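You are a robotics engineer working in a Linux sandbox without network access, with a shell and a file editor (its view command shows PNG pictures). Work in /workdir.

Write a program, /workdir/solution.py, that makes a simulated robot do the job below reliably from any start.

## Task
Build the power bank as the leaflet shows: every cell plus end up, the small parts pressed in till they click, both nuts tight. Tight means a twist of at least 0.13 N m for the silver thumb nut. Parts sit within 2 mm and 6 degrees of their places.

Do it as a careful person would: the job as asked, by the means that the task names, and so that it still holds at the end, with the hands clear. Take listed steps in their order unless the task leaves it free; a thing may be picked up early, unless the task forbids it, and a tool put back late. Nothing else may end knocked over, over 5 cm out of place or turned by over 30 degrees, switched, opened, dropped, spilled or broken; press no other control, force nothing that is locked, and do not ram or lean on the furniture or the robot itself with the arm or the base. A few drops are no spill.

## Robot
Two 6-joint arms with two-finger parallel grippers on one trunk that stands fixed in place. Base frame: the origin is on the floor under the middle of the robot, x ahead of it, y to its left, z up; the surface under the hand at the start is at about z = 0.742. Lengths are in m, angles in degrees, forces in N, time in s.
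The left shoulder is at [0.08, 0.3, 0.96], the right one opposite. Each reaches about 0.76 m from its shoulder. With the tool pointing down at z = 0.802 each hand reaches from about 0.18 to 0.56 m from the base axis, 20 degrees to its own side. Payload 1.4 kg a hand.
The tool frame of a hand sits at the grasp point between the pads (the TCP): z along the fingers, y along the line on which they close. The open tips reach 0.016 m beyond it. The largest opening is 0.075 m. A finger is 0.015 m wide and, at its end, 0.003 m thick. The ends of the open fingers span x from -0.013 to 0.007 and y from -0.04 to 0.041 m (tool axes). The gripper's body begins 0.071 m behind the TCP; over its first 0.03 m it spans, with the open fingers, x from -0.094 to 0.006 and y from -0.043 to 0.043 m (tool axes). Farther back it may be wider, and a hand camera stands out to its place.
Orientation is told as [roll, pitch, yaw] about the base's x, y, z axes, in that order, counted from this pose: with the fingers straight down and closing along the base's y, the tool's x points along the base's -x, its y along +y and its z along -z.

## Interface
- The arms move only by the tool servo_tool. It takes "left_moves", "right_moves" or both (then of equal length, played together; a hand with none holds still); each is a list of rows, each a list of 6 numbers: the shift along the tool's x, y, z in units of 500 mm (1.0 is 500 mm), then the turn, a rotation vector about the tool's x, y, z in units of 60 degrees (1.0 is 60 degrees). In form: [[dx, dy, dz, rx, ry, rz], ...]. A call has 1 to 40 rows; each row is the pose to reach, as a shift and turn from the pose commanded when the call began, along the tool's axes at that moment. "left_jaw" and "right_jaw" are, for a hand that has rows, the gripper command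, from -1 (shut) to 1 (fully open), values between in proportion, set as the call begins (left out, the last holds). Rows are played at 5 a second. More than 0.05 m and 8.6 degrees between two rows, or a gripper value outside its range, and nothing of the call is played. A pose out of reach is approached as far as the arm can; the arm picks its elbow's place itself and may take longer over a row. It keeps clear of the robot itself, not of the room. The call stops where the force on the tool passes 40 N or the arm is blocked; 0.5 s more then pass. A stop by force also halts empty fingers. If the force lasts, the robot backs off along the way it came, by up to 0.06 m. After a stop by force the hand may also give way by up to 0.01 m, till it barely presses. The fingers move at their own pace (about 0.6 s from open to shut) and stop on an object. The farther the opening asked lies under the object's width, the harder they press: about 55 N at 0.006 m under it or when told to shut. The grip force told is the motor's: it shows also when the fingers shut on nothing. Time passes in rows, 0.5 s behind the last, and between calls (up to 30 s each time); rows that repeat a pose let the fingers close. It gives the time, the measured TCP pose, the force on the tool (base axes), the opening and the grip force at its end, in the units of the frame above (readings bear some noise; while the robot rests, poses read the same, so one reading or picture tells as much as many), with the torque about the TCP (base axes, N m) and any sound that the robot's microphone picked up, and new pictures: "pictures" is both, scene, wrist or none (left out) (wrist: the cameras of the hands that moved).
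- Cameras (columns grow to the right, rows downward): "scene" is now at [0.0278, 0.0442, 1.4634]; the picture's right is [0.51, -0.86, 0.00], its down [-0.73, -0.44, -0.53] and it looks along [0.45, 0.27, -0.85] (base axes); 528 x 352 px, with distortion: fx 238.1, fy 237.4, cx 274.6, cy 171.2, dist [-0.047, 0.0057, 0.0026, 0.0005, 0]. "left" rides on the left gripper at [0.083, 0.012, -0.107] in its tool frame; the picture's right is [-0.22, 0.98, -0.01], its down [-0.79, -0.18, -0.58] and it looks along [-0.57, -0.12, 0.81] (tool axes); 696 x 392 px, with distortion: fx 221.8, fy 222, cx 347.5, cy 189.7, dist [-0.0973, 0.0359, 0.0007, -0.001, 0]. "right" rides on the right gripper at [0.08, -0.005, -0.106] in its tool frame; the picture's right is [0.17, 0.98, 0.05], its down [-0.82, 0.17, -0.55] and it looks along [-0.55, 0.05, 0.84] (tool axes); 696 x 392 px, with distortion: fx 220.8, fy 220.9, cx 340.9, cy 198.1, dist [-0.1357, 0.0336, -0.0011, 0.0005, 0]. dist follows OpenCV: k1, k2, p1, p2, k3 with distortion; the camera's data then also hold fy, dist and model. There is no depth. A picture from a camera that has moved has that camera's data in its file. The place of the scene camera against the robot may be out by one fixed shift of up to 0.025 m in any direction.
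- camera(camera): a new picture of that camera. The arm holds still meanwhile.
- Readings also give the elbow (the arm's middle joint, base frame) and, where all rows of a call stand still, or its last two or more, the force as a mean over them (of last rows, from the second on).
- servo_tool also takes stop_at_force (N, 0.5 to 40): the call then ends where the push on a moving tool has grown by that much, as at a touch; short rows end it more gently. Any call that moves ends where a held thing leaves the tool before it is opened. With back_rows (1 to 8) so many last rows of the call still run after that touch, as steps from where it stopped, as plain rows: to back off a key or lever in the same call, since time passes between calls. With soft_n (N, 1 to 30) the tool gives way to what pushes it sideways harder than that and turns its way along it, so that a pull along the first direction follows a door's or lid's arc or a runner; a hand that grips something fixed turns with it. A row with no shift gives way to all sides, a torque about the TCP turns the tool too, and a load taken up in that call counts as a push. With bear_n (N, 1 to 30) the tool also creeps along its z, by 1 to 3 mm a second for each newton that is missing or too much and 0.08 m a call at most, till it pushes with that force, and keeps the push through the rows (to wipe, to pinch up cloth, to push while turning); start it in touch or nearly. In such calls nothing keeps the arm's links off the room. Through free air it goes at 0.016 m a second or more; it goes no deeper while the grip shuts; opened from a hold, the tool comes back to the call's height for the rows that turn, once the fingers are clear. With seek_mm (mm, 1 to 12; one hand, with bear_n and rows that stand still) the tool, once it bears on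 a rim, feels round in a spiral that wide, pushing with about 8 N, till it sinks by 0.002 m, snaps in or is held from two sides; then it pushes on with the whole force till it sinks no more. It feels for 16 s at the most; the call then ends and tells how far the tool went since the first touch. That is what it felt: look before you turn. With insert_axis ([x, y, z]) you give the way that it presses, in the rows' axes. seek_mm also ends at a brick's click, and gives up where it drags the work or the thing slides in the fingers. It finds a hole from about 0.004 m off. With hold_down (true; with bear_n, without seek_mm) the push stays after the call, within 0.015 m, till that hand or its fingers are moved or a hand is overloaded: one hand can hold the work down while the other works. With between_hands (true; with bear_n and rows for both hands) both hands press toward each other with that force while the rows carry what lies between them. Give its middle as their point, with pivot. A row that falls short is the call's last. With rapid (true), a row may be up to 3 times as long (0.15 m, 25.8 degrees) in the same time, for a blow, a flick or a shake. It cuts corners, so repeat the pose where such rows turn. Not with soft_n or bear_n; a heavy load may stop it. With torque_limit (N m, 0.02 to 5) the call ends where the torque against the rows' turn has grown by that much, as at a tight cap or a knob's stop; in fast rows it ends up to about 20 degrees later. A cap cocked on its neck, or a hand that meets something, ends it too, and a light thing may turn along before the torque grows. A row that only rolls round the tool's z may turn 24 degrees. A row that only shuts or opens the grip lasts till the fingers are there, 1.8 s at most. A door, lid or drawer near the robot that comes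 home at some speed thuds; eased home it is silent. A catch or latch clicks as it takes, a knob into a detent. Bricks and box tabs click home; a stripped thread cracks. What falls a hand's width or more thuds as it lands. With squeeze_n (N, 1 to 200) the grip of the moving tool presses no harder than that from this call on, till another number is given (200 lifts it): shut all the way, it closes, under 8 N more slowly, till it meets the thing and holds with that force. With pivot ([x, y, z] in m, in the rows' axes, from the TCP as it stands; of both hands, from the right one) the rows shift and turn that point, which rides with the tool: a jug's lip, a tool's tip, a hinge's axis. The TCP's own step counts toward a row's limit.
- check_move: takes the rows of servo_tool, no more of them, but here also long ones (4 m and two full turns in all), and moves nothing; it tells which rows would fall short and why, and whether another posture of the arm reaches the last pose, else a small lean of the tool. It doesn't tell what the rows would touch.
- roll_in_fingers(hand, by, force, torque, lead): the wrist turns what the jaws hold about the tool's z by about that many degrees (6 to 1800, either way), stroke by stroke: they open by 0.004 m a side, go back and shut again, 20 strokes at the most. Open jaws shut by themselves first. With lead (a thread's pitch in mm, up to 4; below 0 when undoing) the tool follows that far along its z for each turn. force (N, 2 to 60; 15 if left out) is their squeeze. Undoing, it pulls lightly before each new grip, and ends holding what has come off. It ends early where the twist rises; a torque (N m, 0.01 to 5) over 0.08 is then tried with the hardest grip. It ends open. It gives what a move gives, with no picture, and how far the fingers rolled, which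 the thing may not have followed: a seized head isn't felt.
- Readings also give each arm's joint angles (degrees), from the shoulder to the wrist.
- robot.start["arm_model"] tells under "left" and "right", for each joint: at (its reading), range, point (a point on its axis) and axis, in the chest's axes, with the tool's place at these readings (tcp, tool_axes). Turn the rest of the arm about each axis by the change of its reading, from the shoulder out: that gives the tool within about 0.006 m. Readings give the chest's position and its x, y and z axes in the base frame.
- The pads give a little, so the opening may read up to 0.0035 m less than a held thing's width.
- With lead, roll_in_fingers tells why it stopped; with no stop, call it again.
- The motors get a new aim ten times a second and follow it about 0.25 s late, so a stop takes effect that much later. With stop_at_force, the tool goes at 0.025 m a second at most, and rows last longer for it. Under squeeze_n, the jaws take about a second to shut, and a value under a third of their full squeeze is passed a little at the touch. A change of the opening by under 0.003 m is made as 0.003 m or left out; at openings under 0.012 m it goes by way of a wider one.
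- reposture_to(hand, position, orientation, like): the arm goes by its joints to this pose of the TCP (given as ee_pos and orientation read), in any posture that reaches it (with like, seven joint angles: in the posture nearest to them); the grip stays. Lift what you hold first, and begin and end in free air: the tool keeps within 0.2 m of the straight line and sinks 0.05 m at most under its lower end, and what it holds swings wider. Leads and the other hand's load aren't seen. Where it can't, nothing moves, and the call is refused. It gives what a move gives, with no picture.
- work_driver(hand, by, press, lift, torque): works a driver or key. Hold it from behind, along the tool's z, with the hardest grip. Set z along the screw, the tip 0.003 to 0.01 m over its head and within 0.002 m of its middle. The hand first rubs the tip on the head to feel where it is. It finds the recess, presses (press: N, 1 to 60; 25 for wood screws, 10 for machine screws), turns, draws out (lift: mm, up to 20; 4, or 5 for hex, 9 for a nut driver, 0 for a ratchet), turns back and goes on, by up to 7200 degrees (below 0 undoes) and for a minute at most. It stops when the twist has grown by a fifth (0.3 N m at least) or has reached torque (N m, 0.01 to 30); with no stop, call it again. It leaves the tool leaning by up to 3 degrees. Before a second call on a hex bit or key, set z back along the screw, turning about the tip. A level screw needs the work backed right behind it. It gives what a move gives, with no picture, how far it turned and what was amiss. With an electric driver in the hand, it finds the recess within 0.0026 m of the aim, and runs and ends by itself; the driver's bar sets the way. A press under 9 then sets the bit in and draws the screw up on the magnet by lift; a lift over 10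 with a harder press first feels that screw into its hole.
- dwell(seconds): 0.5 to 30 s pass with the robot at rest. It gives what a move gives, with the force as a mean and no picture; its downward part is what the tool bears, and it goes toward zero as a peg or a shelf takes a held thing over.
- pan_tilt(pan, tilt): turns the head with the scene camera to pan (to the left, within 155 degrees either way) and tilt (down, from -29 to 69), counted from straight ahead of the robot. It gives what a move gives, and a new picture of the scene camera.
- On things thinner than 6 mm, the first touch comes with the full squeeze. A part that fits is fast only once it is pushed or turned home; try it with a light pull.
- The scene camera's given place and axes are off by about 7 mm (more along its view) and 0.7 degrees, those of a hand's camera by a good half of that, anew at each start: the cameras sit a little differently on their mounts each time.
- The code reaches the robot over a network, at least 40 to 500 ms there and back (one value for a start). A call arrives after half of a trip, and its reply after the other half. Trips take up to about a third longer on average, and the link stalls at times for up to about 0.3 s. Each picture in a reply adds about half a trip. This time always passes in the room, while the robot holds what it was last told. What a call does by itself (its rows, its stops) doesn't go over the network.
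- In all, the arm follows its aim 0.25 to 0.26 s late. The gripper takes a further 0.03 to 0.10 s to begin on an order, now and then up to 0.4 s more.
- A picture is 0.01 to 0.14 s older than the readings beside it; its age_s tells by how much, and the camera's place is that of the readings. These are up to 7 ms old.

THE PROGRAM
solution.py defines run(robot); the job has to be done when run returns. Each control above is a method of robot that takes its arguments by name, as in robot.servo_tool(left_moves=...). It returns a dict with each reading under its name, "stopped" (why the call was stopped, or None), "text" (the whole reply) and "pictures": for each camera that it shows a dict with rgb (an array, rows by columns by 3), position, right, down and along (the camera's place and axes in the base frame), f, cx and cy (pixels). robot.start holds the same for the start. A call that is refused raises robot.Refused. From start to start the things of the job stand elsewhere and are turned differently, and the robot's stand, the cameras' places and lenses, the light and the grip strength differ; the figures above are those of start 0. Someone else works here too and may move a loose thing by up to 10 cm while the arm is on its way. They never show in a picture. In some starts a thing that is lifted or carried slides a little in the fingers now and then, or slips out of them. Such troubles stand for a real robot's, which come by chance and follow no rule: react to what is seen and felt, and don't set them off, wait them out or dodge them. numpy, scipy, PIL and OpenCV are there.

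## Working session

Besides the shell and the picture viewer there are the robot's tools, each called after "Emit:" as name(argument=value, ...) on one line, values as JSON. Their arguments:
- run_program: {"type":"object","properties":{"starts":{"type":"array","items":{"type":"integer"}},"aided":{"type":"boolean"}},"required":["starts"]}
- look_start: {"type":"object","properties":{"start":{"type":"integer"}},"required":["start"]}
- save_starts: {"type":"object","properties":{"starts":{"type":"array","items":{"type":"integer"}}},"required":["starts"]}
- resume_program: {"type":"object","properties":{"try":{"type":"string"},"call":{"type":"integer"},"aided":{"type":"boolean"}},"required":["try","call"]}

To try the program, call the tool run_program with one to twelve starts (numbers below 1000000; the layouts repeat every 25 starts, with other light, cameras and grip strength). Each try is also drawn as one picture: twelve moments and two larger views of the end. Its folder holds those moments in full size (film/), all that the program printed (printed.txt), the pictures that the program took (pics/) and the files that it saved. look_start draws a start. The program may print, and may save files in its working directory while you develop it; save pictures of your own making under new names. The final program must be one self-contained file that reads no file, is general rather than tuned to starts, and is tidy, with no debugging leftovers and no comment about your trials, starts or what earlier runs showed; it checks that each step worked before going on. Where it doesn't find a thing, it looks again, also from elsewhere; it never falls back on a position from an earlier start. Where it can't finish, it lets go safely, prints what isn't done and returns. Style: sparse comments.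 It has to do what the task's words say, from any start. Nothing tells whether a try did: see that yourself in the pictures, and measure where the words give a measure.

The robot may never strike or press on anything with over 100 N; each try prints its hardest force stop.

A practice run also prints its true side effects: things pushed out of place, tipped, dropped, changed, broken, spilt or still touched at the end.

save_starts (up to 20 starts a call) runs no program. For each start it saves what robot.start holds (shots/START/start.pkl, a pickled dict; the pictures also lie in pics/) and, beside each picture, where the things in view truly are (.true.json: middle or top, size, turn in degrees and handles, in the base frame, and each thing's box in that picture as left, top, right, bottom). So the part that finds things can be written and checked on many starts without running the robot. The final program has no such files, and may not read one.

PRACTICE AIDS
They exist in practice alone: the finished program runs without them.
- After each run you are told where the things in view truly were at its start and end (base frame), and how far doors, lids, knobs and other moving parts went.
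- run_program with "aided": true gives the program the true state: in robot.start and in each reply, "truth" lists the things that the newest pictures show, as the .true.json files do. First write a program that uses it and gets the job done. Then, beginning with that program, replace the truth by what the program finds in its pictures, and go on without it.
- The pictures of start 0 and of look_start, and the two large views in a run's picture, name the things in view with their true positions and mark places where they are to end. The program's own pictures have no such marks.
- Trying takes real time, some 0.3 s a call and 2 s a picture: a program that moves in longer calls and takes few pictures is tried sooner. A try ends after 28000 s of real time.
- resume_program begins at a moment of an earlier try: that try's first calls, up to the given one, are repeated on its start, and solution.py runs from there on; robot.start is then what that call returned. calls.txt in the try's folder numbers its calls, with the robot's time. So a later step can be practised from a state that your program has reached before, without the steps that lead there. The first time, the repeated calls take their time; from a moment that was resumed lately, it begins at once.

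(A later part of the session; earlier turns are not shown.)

```bash
cd /workdir && cat src/70_job.py | head -520
```

```text
# ---------------------------------------------------------------- the job

# A part, what it goes on and where, the height and play of each mouth on its way in, and where it is let go (mm).
Step = collections.namedtuple("Step", "name base at z mouths release")
STEPS = [
    *(Step("pink cell", "holder", at, 4, [(66, 2.2), (18, 0.8)], 11) for at in POCKETS[:4]),
    *(Step("green cell", "holder", at, 4, [(66, 2.2), (18, 0.8)], 11) for at in POCKETS[4:]),
    Step("contact plate", "holder", (0, 0), 69.8, [(30, 1.2)], 1),
    Step("charge board", "contact plate", (0, 0), 4.8, [(1.2, 0.5)], 1),
    Step("lamp chip", "charge board", LAMP_AT, 3, [(1.6, 0.5)], 1),
    Step("port block", "charge board", PORT_AT, 3, [(1.6, 0.5)], 1),
    Step("sleeve", "holder", (0, 0), 16.2, [(84, 3), (58, 2), (6, 0.5)], 0.5),
    Step("top plate", "holder", (0, 0), 86.2, [(13, 0.5)], 1),
    *(Step("nut", "top plate", at, 6, [(7.5, 0.4)], 4) for at in STUDS),
    Step("button", "top plate", BUTTON_AT, 0, [(6, 0.3)], 1),
    Step("dome", "top plate", LAMP_AT, 0, [(6, 0.4)], 1),
]
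SNAPS = "charge board", "lamp chip", "port block", "button", "dome"


class Seat:
    def __init__(self, step, scene):
        self.name, self.base, self.clicked, self.pressed = step.name, scene.named(step.base)[0], False, False
        scale = self.base.shape.scale
        self.T, self.mouths, self.release = shift(*scale * np.array([*step.at, step.z])), scale * np.array(step.mouths), scale * step.release
        self.hover = self.mouths[0, 0] + 8 * MM

    def at(self, height=0.0):
        return self.base.T @ shift(z=height) @ self.T

    def nearest(self, thing):
        """The one of the seat's equal poses that is turned most like the thing."""
        return min(alike(thing.shape, self.at()), key=lambda T: norm(offset(T, thing.T)[3:]))

    def miss(self, thing):
        """How far the thing lies beside and over its seat, and how far it is turned."""
        d = offset(self.nearest(thing), thing.T)
        return norm(d[:2]), d[2], norm(d[3:5 if thing.shape.round else 6])

    def holds(self, thing):
        beside, over, turned = self.miss(thing)
        return beside < 2 * MM and turned < 5 * DEG and -3 * MM < over < self.mouths[-1, 0] + 2 * MM


class Builder(Handler):
    """Follows the leaflet, and looks after each step at what has come of it."""

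    def take_stock(self):
        ahead = 0.52 * unit(np.multiply(self.robot.start["pictures"]["scene"]["along"], [1, 1, 0]))
        for arm in self.arms:
            arm.rest = arm.beside(ahead)
            arm.play([arm.aim_for(arm.rest)], gap=0.02)
        centre = self.work_centre(ahead)
        for aside in 0, 0.12, -0.12:
            with contextlib.suppress(Trouble):
                scene = Scene(self.survey(centre + [0, aside, 0], Arm.picture))
                mosaic = Mosaic(scene.views, *scene.AREA)
                scene.find_holder(mosaic)
                self.scene = scene
                break
        else:
            raise Trouble("the cell holder is not to be seen")
        found = scene.find_parts(mosaic) + scene.find_parts(mosaic, any_lie=True)
        scene.map_table(mosaic)
        scene.boards.append(fence(self.arms[0].base, scene.holder.middle))
        for arm in self.arms:
            arm.rest = arm.beside(scene.holder.middle, 52)
        self.unsure = [thing for thing in found if thing.shape.name in PARTS
                       and (thing.shape.name == "nut" or not thing.upright or thing.rating < (0.4 if thing.radius < 0.025 else 0.3)
                            or "cell" in thing.shape.name and polarity(thing, scene.views, scene.things) < 0.3)]
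        scene.views = []

    def views_of(self, points, count, skip=(), eyes=(), **options):
        views = []
        for k in range(count):
            nearest = sorted(self.arms, key=lambda arm: norm(arm.base - points.mean(0)) + 0.15 * (arm.view in views[k - 1:]))
            arm = next((arm for arm in nearest if self.watch(arm, points, [*eyes, *(view.eye for view in views)], skip=skip, **options)), None)
            views += [self.look(arm)] if arm else []
        return views

    def review(self, thing):
        """Looks closely at a thing from several sides, to see that it is there and how it lies."""
        views = self.views_of(apply(thing.T, corners(*thing.shape.bounds())) + 2 * MM * UP, 3, [thing], slopes=(35, 65))
        self.unsure.remove(thing)
        if views:
            found = self.scene.identify(self.scene.refine(thing, views), views)
            thing.T, thing.rating = found.T, found.rating
            trace("review", thing, thing.middle / MM, round(thing.T[2, 2]), round(thing.rating, 2))
            if thing.rating < 0.27:
                self.lose(thing, "was not what it seemed")
            thing.reviewed = thing.rating > 0.35 and self.setbacks > 0
        if "cell" in thing.shape.name:
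            self.find_plus_end(thing, views)

    def find_plus_end(self, cell, views):
        length, across = 65 * cell.shape.scale, [cell.middle + np.cross(cell.T[:3, 2], UP)] * 2
        for z in length + 2 * MM, -2 * MM:
            if abs(polarity(cell, views, self.scene.things)) < 0.5 and abs(cell.T[2, 2]) < 0.9:
                views = views + self.views_of(apply(cell.T, 5 * MM * compass(6) + z * UP), 1, eyes=across, slopes=(25, 45))
        trace("polarity", round(polarity(cell, views, self.scene.things), 2))
        if polarity(cell, views, self.scene.things) < -0.3 * cell.upright:
            cell.T = cell.T @ pose(rot(0, np.pi), length * UP)

    def seek(self):
        """Looks for the missing parts, first about the place where one was last seen, then all over the table."""
        scene = self.scene
        if self.last_seen is not None:
            spot = np.array([*self.last_seen[:2], scene.level + 0.02])
            views = self.views_of(spot + np.r_[0.11 * compass(10), 0.05 * compass(6)], 4, slopes=(55, 80), near=0.22)
            area, self.last_seen = (spot[:2] - 0.2, spot[:2] + 0.2), None
        else:
            for arm in sorted(self.arms, key=lambda arm: -arm.tool[2, 3]):
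                self.park(arm)
            views, area = self.survey(scene.holder.middle + RANDOM.uniform(-0.1, 0.1, 3), self.look), scene.AREA
            self.setbacks += 1
        if views:
            mosaic = Mosaic(views, *area)
            self.unsure += scene.find_parts(mosaic, least=0.4) + scene.find_parts(mosaic, True, 0.25 - 0.01 * self.setbacks)
            scene.note_clutter(scene.clutter.data)

    def fetch(self, seat):
        """Picks up a part for the seat, or else does what is needed to get at one."""
        task, things = (seat.at(), seat.release, seat.hover), self.scene.loose(seat.name)
        plans = [self.choose_grasp(thing, *task) if thing.upright else Plan(np.inf, thing, None, None, None) for thing in things]
        for plan in sorted(plans, key=lambda plan: plan.cost):
            thing = plan.thing
            trace("plan", thing, thing.middle / MM, plan.arm and plan.arm.side, round(plan.cost, 1), plan.arm and round(np.arccos(-plan.grasp.T[2, 2]) / DEG))
            if plan.cost > 9:
                stopover = self.choose_stopover(thing, task) if thing.upright else self.choose_turn(thing)
                if stopover.cost < plan.cost + 3:
                    return self.shunt(stopover)
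            if plan.arm:
                seat.T = inv(seat.base.T) @ plan.goal
                return self.pick(plan)
        self.setbacks += 1
        far = min(norm((thing.middle - arm.base)[:2]) for arm in self.arms) > 0.58 and self.setbacks < 3
        for remedy in (self.draw_near, self.clear_around)[::1 if far else -1]:
            if remedy(thing):
                return None
        raise Trouble(f"no hand can take the {seat.name}")

    def draw_near(self, thing):
        self.unsure.append(thing)
        return self.coax(thing)

    def clear_around(self, thing):
        """Moves a loose part that keeps the hands from the thing, and tells whether there was one."""
        things = self.scene.things
        for other in sorted(set(self.scene.loose()) - {thing}, key=lambda other: other.shape.distance(other.T, thing.middle))[:4]:
            things.remove(other)
            freed = self.choose_grasp(thing, thing.T, MM, MM).arm
            things.append(other)
            plan = freed and (self.choose_stopover(other) if other.upright else self.choose_turn(other))
            if plan and plan.arm:
                self.shunt(plan)
                return True
        return False

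    def shunt(self, plan):
        trace("shunt", plan.thing, plan.arm.side, round(plan.cost, 1), plan.goal[:3, 3] / MM, round(plan.goal[2, 2], 2))
        turned = not plan.thing.upright
        self.pick(plan)
        self.set_down(plan.arm, plan.goal)
        if turned:
            self.unsure.append(plan.thing)

    def pass_mouth(self, arm, seat, mouth, play):
        """Tries again and again, with the other hand's camera at new places, and tells whether the part went in."""
        for attempt in range(8):
            if attempt in (3, 6):
                self.escort(arm, seat, self.look(arm.partner).eye)
            if self.enter(arm, seat, mouth, play):
                return True
        return False

    def escort(self, arm, seat, *eyes):
        """Brings the other hand's camera to where it sees the held part and its seat."""
        held, eye = arm.held, self.look(arm).eye
        edges = held.shape.balls()[::len(held.shape.balls()) // 24, :3]
        points = np.r_[apply(held.T, edges), apply(seat.at(seat.mouths[-1, 0]), edges[::2])]
        self.watch(arm.partner, points, [eye, *eyes], (15, 40) if seat.base.shape.name == "top plate" else (25, 60), skip=[held])

    def insert(self, arm, seat):
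        """Takes the held part into its seat, and tells whether it went in."""
        thing = arm.held
        self.look(arm)
        if not self.can_hold(arm, seat.at(seat.release), -2.5 * MM):
            return False
        if seat.miss(thing)[0] > 4 * MM or seat.miss(thing)[2] > 5 * DEG:
            self.travel(arm, arm.joints(seat.at(seat.hover) @ inv(arm.grip)))
        self.escort(arm, seat)
        arm.heard, self.focus = "", seat.base
        for (mouth, play), depth in zip(seat.mouths, [*seat.mouths[1:, 0] + 6 * MM, seat.release]):
            if seat.miss(thing)[1] > mouth - 3 * MM and not self.pass_mouth(arm, seat, mouth, play):
                return False
            self.sink(arm, seat, depth)
            self.look(arm)
        if seat.name in SNAPS and not thing.shape.round and not arm.clicked:
            self.push(arm, thing.middle, gap=0, squeeze_n=50)
        elif seat.miss(thing)[1] > seat.release + 1.5 * MM and not arm.clicked:
            self.push(arm, thing.middle, (5, 10), gap=0, squeeze_n=50)
        seat.clicked = seat.name in SNAPS and arm.clicked
        return True

    def inspect(self, thing, seat):
        """Finds the part in or on its seat, with both cameras."""
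        views, before = [self.look(arm) for arm in self.arms], seat.base.T
        fit([seat.base.doubt(0.7, 0.1, 0.01, 0.7)], views, self.scene.things)
        self.scene.move_stack(seat.base, before)
        trials, others = [], [other for other in self.scene.things if other is not thing]
        for T, doubt, trust in (seat.nearest(thing), (0.7, 1.5, 1, 1), 1), (thing.T, (0.7, 1.5, 1, 1), 0.95), (thing.T, (2, 2, 8, 3), 0.8):
            trials.append(Thing(thing.shape, T).doubt(*doubt))
            trials[-1].rating = search(trials[-1], views, others, colour_weight=0.6) * trust
        best = max(trials, key=merit)
        fit([best], views, others, (2, 1.5))
        thing.T, thing.rating = best.T, best.rating
        trace("  inspect", thing, offset(seat.nearest(thing), thing.T) / np.repeat([MM, DEG], 3), [round(100 * t.rating) for t in trials], round(thing.rating, 2), round(best.agreement, 2))
        if thing.rating < 0.16 and not seat.clicked:
            self.lose(thing, "is not to be seen in its place")

    def finish(self, thing, seat):
        """Drives a part that lies in its seat home, and tells whether it is fast there."""
        over = seat.miss(thing)[1]
        if seat.name == "nut":
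            self.screw(thing, seat, np.clip(over, 0, 5 * MM))
            return True
        if seat.clicked if seat.name in SNAPS else over < 1.5 * MM:
            return True
        if (seat.name in SNAPS or thing.shape.round) and not seat.pressed:
            seat.pressed = True
            seat.clicked = self.press(thing, UP * (3 * MM if seat.name == "charge board" else thing.shape.bounds()[1, 2]))
            self.inspect(thing, seat)
        else:
            self.setbacks += 1
            self.fetch(seat)
        return False

    def advance(self, seat):
        """Does the next thing that the step needs, and returns the part once it is home."""
        arm, self.focus = next((arm for arm in self.arms if arm.held), None), None
        seated = next(filter(seat.holds, self.scene.loose(seat.name)), None)
        if arm:
            thing, seat.pressed = arm.held, False
            if thing.shape.name == seat.name and self.insert(arm, seat):
                self.look(arm)
                self.let_go(arm)
                self.inspect(thing, seat)
                return seat.clicked and thing
            self.setbacks += 1
            self.set_aside(arm)
        elif self.unsure:
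            self.review(self.unsure[0])
        elif self.last_seen is not None or not self.scene.loose(seat.name):
            self.seek()
        elif seated:
            return self.finish(seated, seat) and seated
        else:
            self.fetch(seat)
        return None

    def carry_out(self, step):
        seat, self.setbacks, reason = Seat(step, self.scene), 0, f"the {step.name} does not go home"
        for _ in range(40):
            try:
                thing = self.advance(seat)
            except (Trouble, self.robot.Refused) as trouble:
                trace("TROUBLE", trouble)
                thing, reason, self.setbacks = None, str(trouble), self.setbacks + 1
            if thing:
                thing.T = seat.nearest(thing)
                self.scene.stack.append(thing)
                return
            if self.setbacks > 9:
                break
        raise Trouble(reason)

    def withdraw(self):
        for arm in sorted(self.arms, key=lambda arm: not arm.held) * 2 if self.scene else []:
            with contextlib.suppress(Trouble, self.robot.Refused):
                if arm.held:
                    self.set_aside(arm)
                if norm(arm.q - arm.rest) > 10 * DEG:
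                    self.park(arm)


def run(robot):
    builder, steps = Builder(robot), list(STEPS)
    try:
        builder.take_stock()
        while steps:
            builder.carry_out(steps[0])
            steps.pop(0)
        print("The power bank is built.")
    except (Trouble, robot.Refused) as trouble:
        print(f"Stopped: {trouble}. Not done: {', '.join(step.name for step in steps)}.")
    finally:
        builder.withdraw()
```

```bash
cd /workdir && sed -n 1,270p src/60_grasp.py
```

```text
# ---------------------------------------------------------------- choosing grasps

# Place (x, y), direction and width of each pinch, the heights of the fingertips and of the part there, and a cost.
PINCHES = {
    "pink cell": [(0, 0, 0, 18, 55, 65, 0)],
    "green cell": [(0, 0, 0, 18, 55, 65, 0)],
    "contact plate": [(x, 0, 0, 44, z, 4, abs(x) / 25 + (z == 0)) for x in (0, -20, 20, -40, 40) for z in (-2.5, 0)],
    "charge board": [(x, 0, 0, 36, 0.3, 2.6, abs(x) / 25) for x in (0, -16, 16)],
    "lamp chip": [(0, 0, turn, 18, 2, 5, 0) for turn in (0, 90)],
    "port block": [(0, 0, 0, 30, 6, 15, 0), (0, 0, 90, 16, 6, 15, 0)],
    "sleeve": [(x, 0, 0, 54, 52, 70, abs(x) / 25) for x in (0, -20, 20, -40, 40)],
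    "top plate": [(x, 0, 0, 54, 0.5, 6, abs(x) / 25) for x in (0, -20, 20, -40, 40)],
    "nut": [(0, 0, 0, 20, 4.5, 13, 0)],
    "button": [(0, 0, 0, 12.3, 8.5, 14, 0)],
    "dome": [(0, 0, 0, 25.8, 8, 13.2, 0)],
}
SYMMETRY = {"lamp chip": 4, "port block": 2, "sleeve": 2}
PAD = MM * np.array([(x, 0, z) for x in np.arange(-9, 6.6, 0.5) for z in np.arange(-5, 14.1, 0.5) if z + abs(x) < 20])
Grasp = collections.namedtuple("Grasp", "T approach width opening cost")
Plan = collections.namedtuple("Plan", "cost thing arm grasp goal")


def grasps(thing):
    """The poses of a hand that pinches the thing as it lies, in the thing's frame."""
    return grasps_from(thing.shape, (0, 0, 1) if thing.upright else tuple(thing.T[2, :3].round(2)))


@functools.lru_cache(4)
def grasps_from(shape, up):
    found, scale, upright = [], shape.scale, up == (0, 0, 1)
    for x, y, turn, width, tip, top, cost in PINCHES[shape.name]:
        axes = rot(2, np.arange(turn, 360, 15 if shape.round else 180) * DEG)[:, :, 1]
        axes = axes[abs(axes @ up) < 0.14]
        ahead = unit(np.cross(axes, up))
        frames = pose(np.stack([ahead, axes, np.cross(ahead, axes)], -1), scale * np.array([x, y, (tip + top) / 2]))
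        depth = (top - tip) / 2 if upright else np.clip(-((shape.edges[:, :3] - frames[:1, :3, 3].sum(0) / scale) @ up).min() - 1.5, 1, 4.5)
        for lean, twist in itertools.product(range(-45, 71, 5), (0, 12, -12, 24, -24, 35, -35) if upright and shape.box[1, :2].max() > 14 else (0,)):
            pad = PAD @ tool_axes(0, lean * DEG).T
            z = -depth * scale - pad[:, 2].min()
            touching = pad[(pad[:, 2] + z > -(tip + top) / 2 * scale) & (pad[:, 2] + z < depth * scale)]
            T = pose(tool_axes(0, lean * DEG), (-touching[:, 0].mean(), 0, z))
            opening = width * scale / np.cos(twist * DEG) + 16 * MM * abs(np.tan(twist * DEG)) + 14 * MM
            found += [Grasp(*poses, width * scale, min(opening, 0.075), cost + (lean / 50) ** 2 + abs(twist) / 8)
                      for poses in frames[:, None] @ spin(2, [0, twist * DEG]) @ T if opening < 0.084]
    return found


def alike(shape, T):
    """All poses in which the shape looks the same."""
    count = 24 if shape.round else SYMMETRY.get(shape.name, 1)
    return T @ spin(2, np.arange(count) * 2 * np.pi / count)


def ends(shape):
    return shape.bounds() * [not shape.round, 0, 0]


def aside(shape, T, goal):
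    return (apply(T, ends(shape)) - apply(goal, ends(shape)))[:, :2].ravel()


class Handler(Rig):
    """Picks parts up and steers them to their places."""

    STRADDLE, PITCH, TIGHT = 0.036, 0.75 * MM, 0.22
    setbacks = 0

    def strain(self, arm, tools, lift, thing, slant=0.25):
        """A cost that grows as the tool poses, also when lifted, near the arm's limits; endless where the hand has no room."""
        outer = np.r_[apply(arm.calibration.mount, corners((-0.023, -0.023, -0.03), (0.023, 0.023, 0))),
                      corners(*PALM[1]), [(-0.044, 0, -0.2), (0.02, 0, -0.12)]]
        costs = np.full(tools.shape[:-2], np.inf)
        fine = (abs(tools[..., 2, 1]) < slant) & ((tools[..., 2, :3] @ outer.T).min(-1) + tools[..., 2, 3] > self.scene.level)
        room = np.minimum(*(arm.room(arm.joints(shift(z=z) @ tools[fine])) for z in (0, lift)))
        fine[fine] = room > 0
        costs[fine] = np.where(self.scene.inside(apply(tools[fine], outer), thing).any(-1), np.inf,
                               3 * np.exp(-room[room > 0] / (7 * DEG)) + 0.6 * abs(tools[fine][:, 2, 1]) / slant ** 2)
        return costs

    def choose_grasp(self, thing, goal, release, hover):
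        """The cheapest plan to take the thing to the goal, over which the hand works between two heights."""
        shape, rooms, options = thing.shape, {}, []
        candidates, goals = grasps(thing), alike(shape, goal)
        poses, approaches = (np.array(column) for column in list(zip(*candidates))[:2])

        def crowding(arm, T, gap):
            key = arm, round(gap, 3), T.round(3).tobytes()
            if key not in rooms:
                rooms[key] = self.clearance(arm, arm.joints(T), arm.hand(gap, (None, None)), [thing])
            return 1.5 * np.exp(-rooms[key] / (4 * MM)) if rooms[key] > -MM else np.inf

        for arm in self.arms:
            picking = self.strain(arm, thing.T @ approaches, (20 if "cell" in shape.name else 5) * MM, thing)
            picking += [grasp.cost for grasp in candidates] + RANDOM.uniform(0, min(self.setbacks, 3), len(poses))
            costs = picking + 1.5 * self.strain(arm, shift(z=release) @ goals[:, None] @ poses, hover - release, thing)
            options += [Plan(costs[i, k], thing, arm, candidates[k], goals[i]) for i, k in np.argwhere(costs < 16)]
        best = Plan(np.inf, thing, None, None, None)
        for cost, _, arm, grasp, T in sorted(options, key=lambda plan: plan.cost):
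            if cost > best.cost:
                break
            cost += crowding(arm, thing.T @ grasp.approach, grasp.opening)
            if cost < best.cost:
                cost += crowding(arm, shift(z=release) @ T @ grasp.T, grasp.width + 0.005)
                turned = moved(shift(z=3 * MM) @ thing.T @ grasp.approach @ inv(grasp.T), shape.balls())
                if cost < best.cost and (np.allclose(grasp.T, grasp.approach) or self.scene.clearance(turned, [thing]) > 0):
                    best = Plan(cost, thing, arm, grasp, T)
        return best

    def ease(self, thing, spots, candidates, costs):
        """For each spot, the least cost of holding the thing there in one of the grasps, whose other costs are given by arm."""
        total = np.full(spots.shape[:-2], np.inf)
        for arm in self.arms:
            level = [self.strain(arm, spots[::-(len(spots) // 5 + 1)] @ grasp.T, 0, thing).min() if cost < 16 else np.inf
                     for grasp, cost in zip(candidates, costs[arm])]
            for k in np.argsort(costs[arm] + level)[:min(12, np.isfinite(level).sum())]:
                total = np.minimum(total, costs[arm][k] + self.strain(arm, spots @ candidates[k].T, 5 * MM, thing))
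        return total

    def choose_stopover(self, thing, task=None, lie=np.eye(3)):
        """A plan that sets the thing down where a new grasp can go on with the task; its cost covers both."""
        shape, start, candidates = thing.shape, thing.T, grasps(thing)
        spots = self.scene.free_spots(thing)[:, None] @ spin(2, np.arange(24) * 15 * DEG) @ resting(shape, lie, 0)
        best = Plan(np.inf, thing, None, None, None)
        if not candidates or not len(spots):
            return best
        _, approaches, _, _, own = (np.array(column) for column in zip(*candidates))
        remoteness = sum(norm(spots[..., :2, 3] - arm.base[:2]) for arm in self.arms)
        costs = self.ease(thing, spots, candidates, {arm: own + self.strain(arm, start @ approaches, 5 * MM, thing) for arm in self.arms})
        costs += 3 * remoteness + RANDOM.uniform(0, 0.5, costs.shape)
        if task:
            goal, release, hover = task
            candidates = candidates[::24 if shape.round else 1]
            poses, _, _, _, own = (np.array(column) for column in zip(*candidates))
            tools = shift(z=release) @ alike(shape, goal)[:, None] @ poses
            going = self.ease(thing, spots, candidates, {arm: own + self.strain(arm, tools, hover - release, thing).min(0) for arm in self.arms})
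            costs += np.min([np.roll(going, k, 1) for k in range(0, 24, 24 // len(tools))], axis=0, initial=30)
        for tried in range(25):
            k = np.unravel_index(costs.argmin(), costs.shape)
            if costs[k] == np.inf or (tried > 5 and (best.cost < 30 or best.arm is None)):
                break
            costs += 3 * np.exp(-norm(spots[..., :3, 3] - spots[k][:3, 3]) / 0.05 - norm(spots[..., :3, 0] - spots[k][:3, 0]) * (not shape.round))
            plan = self.choose_grasp(thing, spots[k], MM, 8 * MM)
            thing.T = spots[k]
            onward = min(self.choose_grasp(thing, *task).cost, 30 + 20 * remoteness[k]) if task and plan.arm else 3 * remoteness[k]
            thing.T = start
            best = min(best, plan._replace(cost=plan.cost + onward), key=lambda plan: plan.cost)
        return best

    def choose_turn(self, thing):
        """A plan that sets the thing down as much nearer to upright as one grasp can turn it."""
        for tilt in (0, 10) if thing.T[2, 2] > -0.5 else (90, 100) if len(thing.shape.lies) > 2 else (60, 70, 80, 90):
            lies = [rot(axis, sign * tilt * DEG) for axis in (0, 1) for sign in (1, -1)][:1 if thing.shape.round or not tilt else 4]
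            plan = min((self.choose_stopover(thing, lie=lie) for lie in lies), key=lambda plan: plan.cost)
            if plan.arm:
                break
        return plan

    def settle(self, arm, goal, miss, tries=6):
        """Steers the joints to the goal till the miss, in shares of what is allowed, is small enough."""
        aim, T = arm.aim_for(goal), arm.tool_at(goal)
        way = arm.trail(arm.line(T))
        self.make_room(arm, [goal])
        for k in range(tries):
            self.follow(arm, way + arm.shiver(aim))
            self.look(arm)
            arm.bias += 0.15 * np.clip(aim - arm.reading - arm.bias, -0.3 * DEG, 0.3 * DEG)
            trace("   miss", (arm.tool - T)[:3, 3] / MM, round(miss(), 1), round(arm.view.support))
            if miss() < 1 + 0.2 * k:
                break
            aim, way = aim + arm.towards(T) / min(1.2 + 0.4 * k, 2), []

    def confirm(self, arm, thing, near=False):
        """Makes sure that the thing still lies where it was seen; from near, the hand's shadow leaves less to judge by."""
        views, before = [self.look(arm)], thing.T
        others = [other for other in self.scene.things if other is not thing]
        fit([thing.doubt(1.5 if near else 3, 0.5, 0.5, 3)], views, others)
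        rating = likeness(thing, views, others)(thing.T[None], 0)[0]
        for flat, turn, gain, least in [(5, 6, 1.15, 0.15), (15, 15, 1.4, 0.3)][:0 if near else 1 if thing.reviewed else 2]:
            if rating < 0.4:
                rival = Thing(thing.shape, before).doubt(flat, 0.5, 0.5, turn)
                better = search(rival, views, others, 400)
                if better > max(gain * rating, least):
                    fit([rival.doubt(2, 0.5, 0.5, 3)], views, others)
                    thing.T, rating = rival.T, better
        trace("  seen", (thing.T - before)[:3, 3] / MM, round(rating, 2), round(thing.agreement, 2), round(arm.view.support))
        if rating < 0.15 and not near and not thing.reviewed:
            self.lose(thing, "is no longer where it was")
        if norm(thing.T[:3, 3] - before[:3, 3]) > (4 if near else 7) * MM:
            self.unsure.append(thing)
            raise Trouble(f"the {thing} has moved")
        thing.reviewed = False

    def pick(self, plan):
        _, thing, arm, grasp, _ = plan
        above = self.rise(arm, arm.joints(thing.T @ grasp.approach), arm.hand(grasp.opening), [thing])
        self.travel(arm, above[min(3, len(above) - 1)], grasp.opening)
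        self.confirm(arm, thing)
        T = thing.T @ grasp.approach
        allowed = MM * np.array([1.5, 1.5, 1.5 if T[2, 3] > self.scene.level + 0.05 and thing.radius > 0.03 else 0.6])
        self.settle(arm, arm.joints(T), lambda: (abs(arm.tool - T)[:3, 3] / allowed).max())
        self.confirm(arm, thing, near=True)
        self.follow(arm, [arm.aim] * 9, gap=0, squeeze_n=6)
        self.follow(arm, [arm.aim] * 2, gap=0, squeeze_n=30)
        trace("  gap", arm.gap / MM, round(grasp.width / MM, 1))
        if not -4 * MM < arm.gap - grasp.width < 2 * MM:
            self.follow(arm, [arm.aim] * 4, gap=max(grasp.opening, arm.gap + 8 * MM))
            self.back_off(arm, thing)
            self.lose(thing, "was not caught well")
        # The shutting fingers centre the part and turn it into line.
        grip = inv(self.look(arm).tool) @ thing.T
        pinch = grip @ grasp.T
        grip = shift(y=-pinch[1, 3]) @ about(pinch[:3, 3], cv2.Rodrigues(np.cross(pinch[:3, 1], [0, 1, 0]))[0]) @ grip
        arm.held, arm.grip, arm.sure_grip, arm.width = thing, grip, grip, arm.gap
        self.gauge(arm, slips=[(0.5, 0.5)])
        arm.sure_grip = arm.grip

    def gauge(self, arm, base=None, slips=((1.5, 2), (4, 8))):
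        """Finds the held part, and with both cameras the base that it goes on, in new pictures."""
        views, held, things, trials = [self.look(a) for a in (arm, arm.partner)[:2 if base else 1]], arm.held, self.scene.things, []
        if base:
            before = base.T
            fit([base.doubt(0.7, 0.1, 0.01, 0.7)], views, things, loose_views=True)
            self.scene.move_stack(base, before)
        R, p = inv(arm.grip)[:3, :3], inv(arm.grip)[:3, 3]
        for slide, swing in slips:
            lever = np.block([[R, skew(p) @ R], [0 * R, R]]) * np.r_[MM * np.array([slide, 0.6, slide]), DEG * np.array([0.7, swing, 0.7])]
            held.T, held.cov = arm.view.tool @ arm.sure_grip, lever @ lever.T
            rating = search(held, views, things, colour_weight=0.6)
            trials.append((0.87 * rating - 0.03 if trials else rating, held.T, held.cov, bool(trials)))
            if rating > 0.55:
                break
        held.rating, held.T, held.cov, slid = max(trials, key=lambda trial: trial[0])
        fit([held], views, things, (2, 1.5))
        trace("   gauge", offset(arm.sure_grip, inv(arm.view.tool) @ held.T) / np.repeat([MM, DEG], 3), [round(100 * t[0]) for t in trials], round(held.agreement, 2), base and (offset(before, base.T)[[0, 1, 5]] / [MM, MM, DEG], round(float(base.agreement), 2), [len(outline(v, held, things)[0]) for v in views], round(norm(views[1].eye - held.middle), 2)))
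        arm.residual = inv(arm.calibration.stand @ forward(arm.base, arm.q)) @ arm.view.tool
        arm.grip = inv(arm.tool) @ held.T
        if slid and held.rating > 0.3 or base and likeness(held, views[1:], things, 0.6)(held.T[None], 0)[0] > 0.35:
            arm.sure_grip = arm.grip

    def trim(self, arm, miss, tolerance):
        """Steers by the wrist alone, which moves finest, till the miss is within the tolerance."""
        for k in range(5):
            now = miss(arm.q)
            trace("    trim", now / MM, round(arm.view.support))
            if abs(now).max() < tolerance * (1 + 0.15 * k):
                break
            J = np.array([(miss(arm.q + step) - now) * 1000 for step in np.diag(WRIST_ONLY) / 1000]).T
            step = np.linalg.solve(J.T @ J + 1e-4 * np.eye(6), -J.T @ now) * (0.7 if k else 0.95)
            self.follow(arm, arm.shiver(arm.aim + np.clip(step, -1.5 * DEG, 1.5 * DEG), WRIST_ONLY))
            self.look(arm)

    def line_up(self, arm, goal, tolerance, hover=3.5 * MM):
        """Brings the held part to where the shoulder alone can lower it into the pose; returns the aim for that."""
        held = arm.held

        def landing(q):
            return arm.swung(q, (goal - arm.tool_at(q) @ arm.grip)[2, 3])

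        def miss(q):
            return aside(held.shape, arm.tool_at(landing(q)) @ arm.grip, goal)

        self.settle(arm, arm.swung(arm.joints(goal @ inv(arm.grip)), hover),
                    lambda: max(abs(miss(arm.q)).max(), abs(held.T[2, 3] - goal[2, 3] - hover)) / (2.5 * MM))
        self.trim(arm, miss, tolerance)
        return arm.aim + landing(arm.q) - arm.q

    def lower(self, arm, touch, height):
        """Lowers the shoulder past the aim for a touch, against its friction, till the tool has sunk by the height."""
```

```bash
cd /workdir && sed -n 271,510p src/60_grasp.py
```

```text
        down, level = arm.swung(arm.q, -MM) - arm.q, arm.tool[2, 3] - height
        for lead in DEG * np.array([0.9, 1.25, 1.6]):
            self.follow(arm, np.linspace(arm.aim, touch + 4 * down + lead * SHOULDER_ONLY, 7))
            if arm.tool[2, 3] < level + 0.7 * MM:
                break

    def enter(self, arm, seat, entry, play):
        """Lines the held part up over its seat, whose mouth is at the height entry, and tells whether it went in."""
        held = arm.held

        def inside():
            self.look(arm)
            depth = seat.at(entry)[2, 3] - apply(held.T, ends(held.shape))[:, 2].max()
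            trace("   depth", offset(seat.at(entry), held.T) / np.repeat([MM, DEG], 3), arm.force)
            beside = abs(aside(held.shape, held.T, seat.at())).max()
            if entry < 2.5 * MM:
                return depth > -MM and beside < play + 0.5 * MM
            return depth > 2 * MM and beside < play + 1.5 * MM

        self.gauge(arm, seat.base)
        if not self.can_hold(arm, seat.at(seat.release), -2.5 * MM):
            return False
        touch = self.line_up(arm, seat.at(entry), max(0.6 * play, 0.5 * MM))
        self.lower(arm, touch, (held.T - seat.at(entry))[2, 3])
        if inside():
            return True
        if entry > 2.5 * MM:
            self.follow(arm, arm.stir(touch, 2.2, 36) + np.linspace(-2, 4.5, 36)[:, None] * (arm.swung(arm.q, -MM) - arm.q))
        return inside()

    def sink(self, arm, seat, height):
        drop = arm.held.T[2, 3] - seat.at(height)[2, 3]
        if drop > 0.5 * MM:
            way = arm.trail(arm.line(shift(z=-drop - MM) @ arm.tool, 1.2 * MM))
            self.follow(arm, [aim + (-1) ** k * 1.5 * arm.STICTION * WRIST_ONLY for k, aim in enumerate(way)] + way[-1:])

    def can_hold(self, arm, goal, room=0.0):
        q = arm.joints(goal @ inv(arm.grip))
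        return arm.room(q) > -2 * DEG and self.clearance(arm, q, arm.hand(load=(None, None))) > room

    def set_aside(self, arm):
        """Sets the held thing down on a free spot nearby, upright if the grip allows it."""
        thing = arm.held
        places = self.scene.free_spots(thing)[:, None] @ spin(2, np.arange(24) * 15 * DEG)
        for lie in np.eye(3), (arm.tool @ arm.grip)[:3, :3]:
            spots = (places @ resting(thing.shape, lie, 0)).reshape(-1, 4, 4)
            costs = self.strain(arm, spots @ inv(arm.grip), 0.01, thing) + 4 * norm(spots[:, :3, 3] - thing.middle) - 200 * spots[:, 2, 3]
            for k in np.argsort(costs)[:min(300, np.isfinite(costs).sum())]:
                if self.can_hold(arm, shift(z=4 * MM) @ spots[k]):
                    return self.set_down(arm, spots[k])
        raise Trouble(f"there is no room to set the {thing} down")

    def set_down(self, arm, goal):
        self.travel(arm, arm.joints(shift(z=8 * MM) @ goal @ inv(arm.grip)))
        self.follow(arm, arm.shiver(arm.aim_for(arm.joints(shift(z=8 * MM) @ goal @ inv(arm.grip)))))
        self.gauge(arm)
        self.follow(arm, arm.trail(arm.line(shift(z=goal[2, 3] - arm.held.T[2, 3] - 2 * MM) @ arm.tool, 1.5 * MM)))
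        self.gauge(arm)
        thing = arm.held
        thing.T = pose(rot(2, heading(thing.T @ inv(goal))) @ goal[:3, :3], (*thing.T[:2, 3], goal[2, 3]))
        self.let_go(arm)

    def let_go(self, arm):
        thing, width = arm.held, arm.gap
        gaps = [min(width + extra, 0.075) for extra in (0.014, 0.01, 0.006)]
        gap = next((g for g in gaps if self.clearance(arm, arm.q, arm.hand(g, (None, None))) > MM), gaps[-1])
        arm.held = None
        self.follow(arm, [arm.aim] * 4, gap=gap)
        self.back_off(arm, thing)

    def back_off(self, arm, thing):
        self.follow(arm, arm.trail(self.rise(arm, arm.q, arm.hand(), [thing])[1:4]))

    def choose_touch(self, thing, spots, force, roll=0):
        """The cost, the arm and the tool poses with which the lowest tip of the shut fingers follows the spots."""
        grid = np.array(list(itertools.product(range(0, 360, 10), range(-20, 71, 5), range(-roll, roll + 1, 22))))
        R = tool_axes(grid[:, 0] * DEG, grid[:, 1] * DEG) @ rot(2, grid[:, 2] * DEG)
        tips = np.clip(-R[:, 2] / (5 * DEG), -1, 1) * [5.5 * MM, 2.5 * MM, 0] + FINGER[0, 0] * UP
        tools = pose(R[:, None], spots - np.swapaxes(R @ tips[..., None], 1, 2))
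        costs = np.array([self.strain(arm, tools, 0.01, thing, 1).max(1) + 2 * norm(arm.tool[:3, 3] - spots[0]) for arm in self.arms])
        costs += (grid[:, 1] / 35) ** 2 + abs(grid[:, 2]) / 200
        for i, k in list(zip(*np.unravel_index(np.argsort(costs, None), costs.shape)))[:min(500, np.isfinite(costs).sum())]:
            arm = self.arms[i]
            if all(arm.room(q + arm.yielding(q, spot, -force * UP)) > 0 and self.clearance(arm, q, arm.hand(0), [thing]) > 1.5 * MM
                   and self.clearance(arm, arm.swung(q, -3 * MM * bool(roll)), arm.hand(0), [thing]) > 0
                   for q, spot in zip(arm.joints(tools[k]), spots)):
                return costs[i, k], arm, tools[k]
        return np.inf, None, None

    def touch_down(self, arm, T, height=7 * MM):
        self.travel(arm, arm.swung(arm.joints(T), height + 5 * MM), 0)
        self.look(arm)
        above = arm.tool_at(arm.swung(arm.joints(T), height))
        self.settle(arm, arm.joints(above), lambda: norm((arm.tool - above)[:2, 3]) / (1.2 * MM))
        touch = arm.aim + arm.swung(arm.q, T[2, 3] - arm.tool[2, 3]) - arm.q + arm.DRAG * SHOULDER_ONLY
        self.follow(arm, np.linspace(arm.aim, touch, 6))

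    def press(self, thing, top):
        """Pushes the thing down with shut fingers, and tells whether it clicked."""
        spot = apply(thing.T, top)
        _, arm, tools = self.choose_touch(thing, spot[None], 35)
        if arm is None:
            raise Trouble(f"no hand can press the {thing}")
        self.touch_down(arm, tools[0])
        clicked = self.push(arm, spot)
        self.back_off(arm, thing)
        return clicked

    def pulls(self, thing):
        """Ways to draw a small thing nearer under a fingertip: a cost, its poses and the fingertip's spots."""
        for way, length in itertools.product(compass(16), np.arange(0.02, 0.13, 0.01)):
            poses = pose(p=np.linspace(0, length, 6)[:, None] * way) @ thing.T
            first, last = (min(norm((T[:3, 3] - arm.base)[:2]) for arm in self.arms) for T in poses[[0, -1]])
            if last < min(first - 0.015, 0.668):
                bare = sample(self.scene.bare, (poses[:, :2, 3] - self.scene.AREA[0]) / Mosaic.PITCH) > 0.7 * thing.radius
                top = (*thing.middle[:2], apply(thing.T, corners(*thing.shape.bounds()))[:, 2].max())
                yield 40 * length * (3 - 2 * bare.mean()), poses, apply(poses @ inv(thing.T), [top - 3 * MM * way])[:, 0]

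    @staticmethod
    def swings(thing):
        """Ways to turn a long thing by a push at one end."""
        x, y, _ = thing.shape.bounds()[1]
        for angle, end in itertools.product(DEG * np.array([25, -25, 45, -45, 65, -65, 85, -85]), (1, -1)):
            poses = thing.T @ spin(2, np.linspace(-10 * DEG * np.sign(angle), angle, 6))
            spot = end * (x - 8 * MM), -end * np.sign(angle) * (y + 2 * MM), max(-2 * MM, thing.shape.bounds()[1, 2] / 2 - 0.015)
            yield 3 * abs(angle), poses[1:], apply(poses, [spot])[:, 0]

    def coax(self, thing):
        """Shifts a thing that no hand can pinch with a fingertip, and tells whether there was a way."""
        small, start, others, best = thing.radius < 0.025, thing.T, [thing, *self.scene.risers], (np.inf,)
        for cost, poses, spots in sorted(self.pulls(thing) if small else self.swings(thing), key=lambda way: way[0])[:40]:
            rooms = [self.scene.clearance(moved(T, thing.shape.balls()), others[:1 if small else None], False) for T in (start, *poses)]
            if cost + 8 < best[0] and min(rooms) > min(rooms[0] - MM, 2 * MM):
                thing.T = poses[-1]
                cost += min(self.choose_grasp(thing, thing.T, MM, MM).cost, 30) / 2
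                thing.T = start
                touching, arm, tools = self.choose_touch(thing, spots, 4, 110)
                if arm and not small and tools[0, :3, 2] @ unit(spots[1] - spots[0]) < -0.3:
                    continue
                best = min(best, (cost + touching, arm, tools, poses[-1]), key=lambda option: option[0])
        if best[0] == np.inf:
            return False
        _, arm, tools, end = best
        trace("coax", thing, arm.side, round(best[0], 1), offset(start, end) / np.repeat([MM, DEG], 3), arm.joints(tools[0]) / DEG, round(np.arccos(-tools[0, 2, 2]) / DEG))
        self.touch_down(arm, tools[0], 7 * MM if small else 14 * MM)
        way = arm.joints(np.concatenate([np.linspace(a, b, 4, endpoint=False) for a, b in zip(tools, tools[1:])] + [tools[-1:]]))
        weight = [arm.yielding(q, thing.middle, -2.5 * small * UP) for q in way]
        self.follow(arm, [arm.aim_for(way[0]) + weight[0]] * 2 if small else arm.shiver(arm.aim_for(way[0])))
        self.follow(arm, np.add(arm.trail(way), weight))
        thing.T = end
        self.follow(arm, arm.trail([arm.swung(arm.q, z * MM) for z in (5, 12, 20)]))
        return True

    def push(self, arm, spot, forces=(8, 15, 21, 27, 33), **options):
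        """Pushes down at the spot, harder and harder, and tells whether something clicked."""
        q, arm.heard, extra = arm.q, "", np.zeros(3)
        for force in forces:
            stopped = arm.play(np.linspace(arm.aim, arm.aim_for(q) + arm.yielding(q, spot, extra - force * UP), 6), **options)
            extra += [0.3, 0.3, 0.7] * np.clip(arm.force - force * UP, -4, 4)
            trace("   press", force, arm.force, arm.heard)
            if arm.clicked or stopped:
                break
        self.follow(arm, np.linspace(arm.aim, arm.aim_for(q), 8))
        return arm.clicked

    def choose_stroke(self, nut):
        """The arm, and its grasps on the nut one after another, for the longest clockwise stroke."""
        options = []
        for arm, grasp in itertools.product(self.arms, grasps(nut)[::24]):
            if grasp.T[0, 2] > np.sin(12 * DEG):
                outward = np.arctan2(*apply(inv(nut.T), arm.base)[1::-1]) + np.pi
                poses = spin(2, outward - np.arange(-112, 113, 7) * DEG) @ grasp.T
                good = [arm.room(q) > 3 * DEG and self.clearance(arm, q, arm.hand(0.036), [nut]) > 3 * MM
                        for q in arm.joints(nut.T @ poses)]
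                runs = [list(run) for fine, run in itertools.groupby(range(len(poses)), good.__getitem__) if fine]
                options += [(len(run) - 3 * grasp.T[0, 2], arm, poses[run]) for run in runs if len(run) > 3]
        if not options:
            raise Trouble("no hand can turn the nut")
        return max(options, key=lambda option: option[0])[1:]

    def straddle(self, arm, nut, grasp):
        T = nut.T @ grasp
        if norm(offset(arm.tool, T) / np.repeat([6 * MM, 20 * DEG], 3)) > 1:
            self.travel(arm, arm.swung(arm.joints(T), 0.018), self.STRADDLE)
            self.look(arm)
        self.settle(arm, arm.joints(T), lambda: norm((arm.tool - T)[:3, 3]) / (1.5 * MM))

    def stroke(self, arm, tools):
        """Turns with a grip so light that it slips on a snug nut, and swings back open."""
        way = arm.joints(tools)
        slid_off = arm.play([arm.aim] * 7 + arm.trail(way), gap=0, squeeze_n=8)
        back = way[:norm(way - arm.q).argmin() + 1][::-1]
        trace("  stroke", round(arm.gap / MM, 1), (arm.tool - tools[-1])[:3, 3] / MM)
        self.follow(arm, [arm.aim] * 4 + arm.trail([*back, back[-1]]), gap=self.STRADDLE)
        return not slid_off

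    def twist_home(self, arm, nut, grasp):
        """Turns the nut in small steps with a hard grip, and tells whether it came tight."""
        def twist(count):
            for _ in range(count):
                turns.append(arm.joints(about(nut.middle, rot(2, -2.5 * DEG * len(turns))) @ start))
                self.follow(arm, [aim + turns[-1] - turns[0]] * 3)
                yield (arm.torque + np.cross(arm.tool[:3, 3] - nut.middle, arm.force))[2]

        self.straddle(arm, nut, grasp)
        start, aim, turns, twists = arm.tool, arm.aim, [arm.q], [0, 0]
        friction = np.mean(list(twist(4))[1:])
        self.follow(arm, [arm.aim] * 7, gap=0, squeeze_n=50)
        for reading in twist(16):
            twists.append(reading - friction)
            if np.mean(twists[-3:]) > self.TIGHT or twists[-1] > 1.8 * self.TIGHT:
                break
        trace("  twist", round(friction, 2), np.round(np.array(twists) * 100))
        self.follow(arm, [arm.aim_for(arm.q)] * 2)
        self.follow(arm, [arm.aim] * 4, gap=self.STRADDLE)
        return np.mean(twists[-3:]) > 0.8 * self.TIGHT

    def screw(self, nut, seat, height):
        """Spins the nut down from the given height over its seat and tightens it."""
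        nut.T = seat.at()
        arm, poses = self.choose_stroke(nut)
        self.make_room(arm, arm.joints(nut.T @ poses))
        advance, middle = self.PITCH * 7 * (len(poses) - 1) / 360, max(len(poses) // 2 - 4, 0)
        for _ in range(8):
            gripped = False
            for k in range(int(max(height, 0.7 * MM) / advance) + 1):
                nut.T = seat.at(max(height - (k + 1) * advance, 0))
                if not gripped or k % 5 == 0:
                    self.straddle(arm, nut, poses[0])
                gripped = self.stroke(arm, nut.T @ poses)
            self.follow(arm, arm.trail(arm.joints(nut.T @ poses[:middle + 1])))
            if self.twist_home(arm, nut, poses[middle]):
                self.back_off(arm, nut)
                return
            height = 0
        raise Trouble("the nut does not come tight")
```

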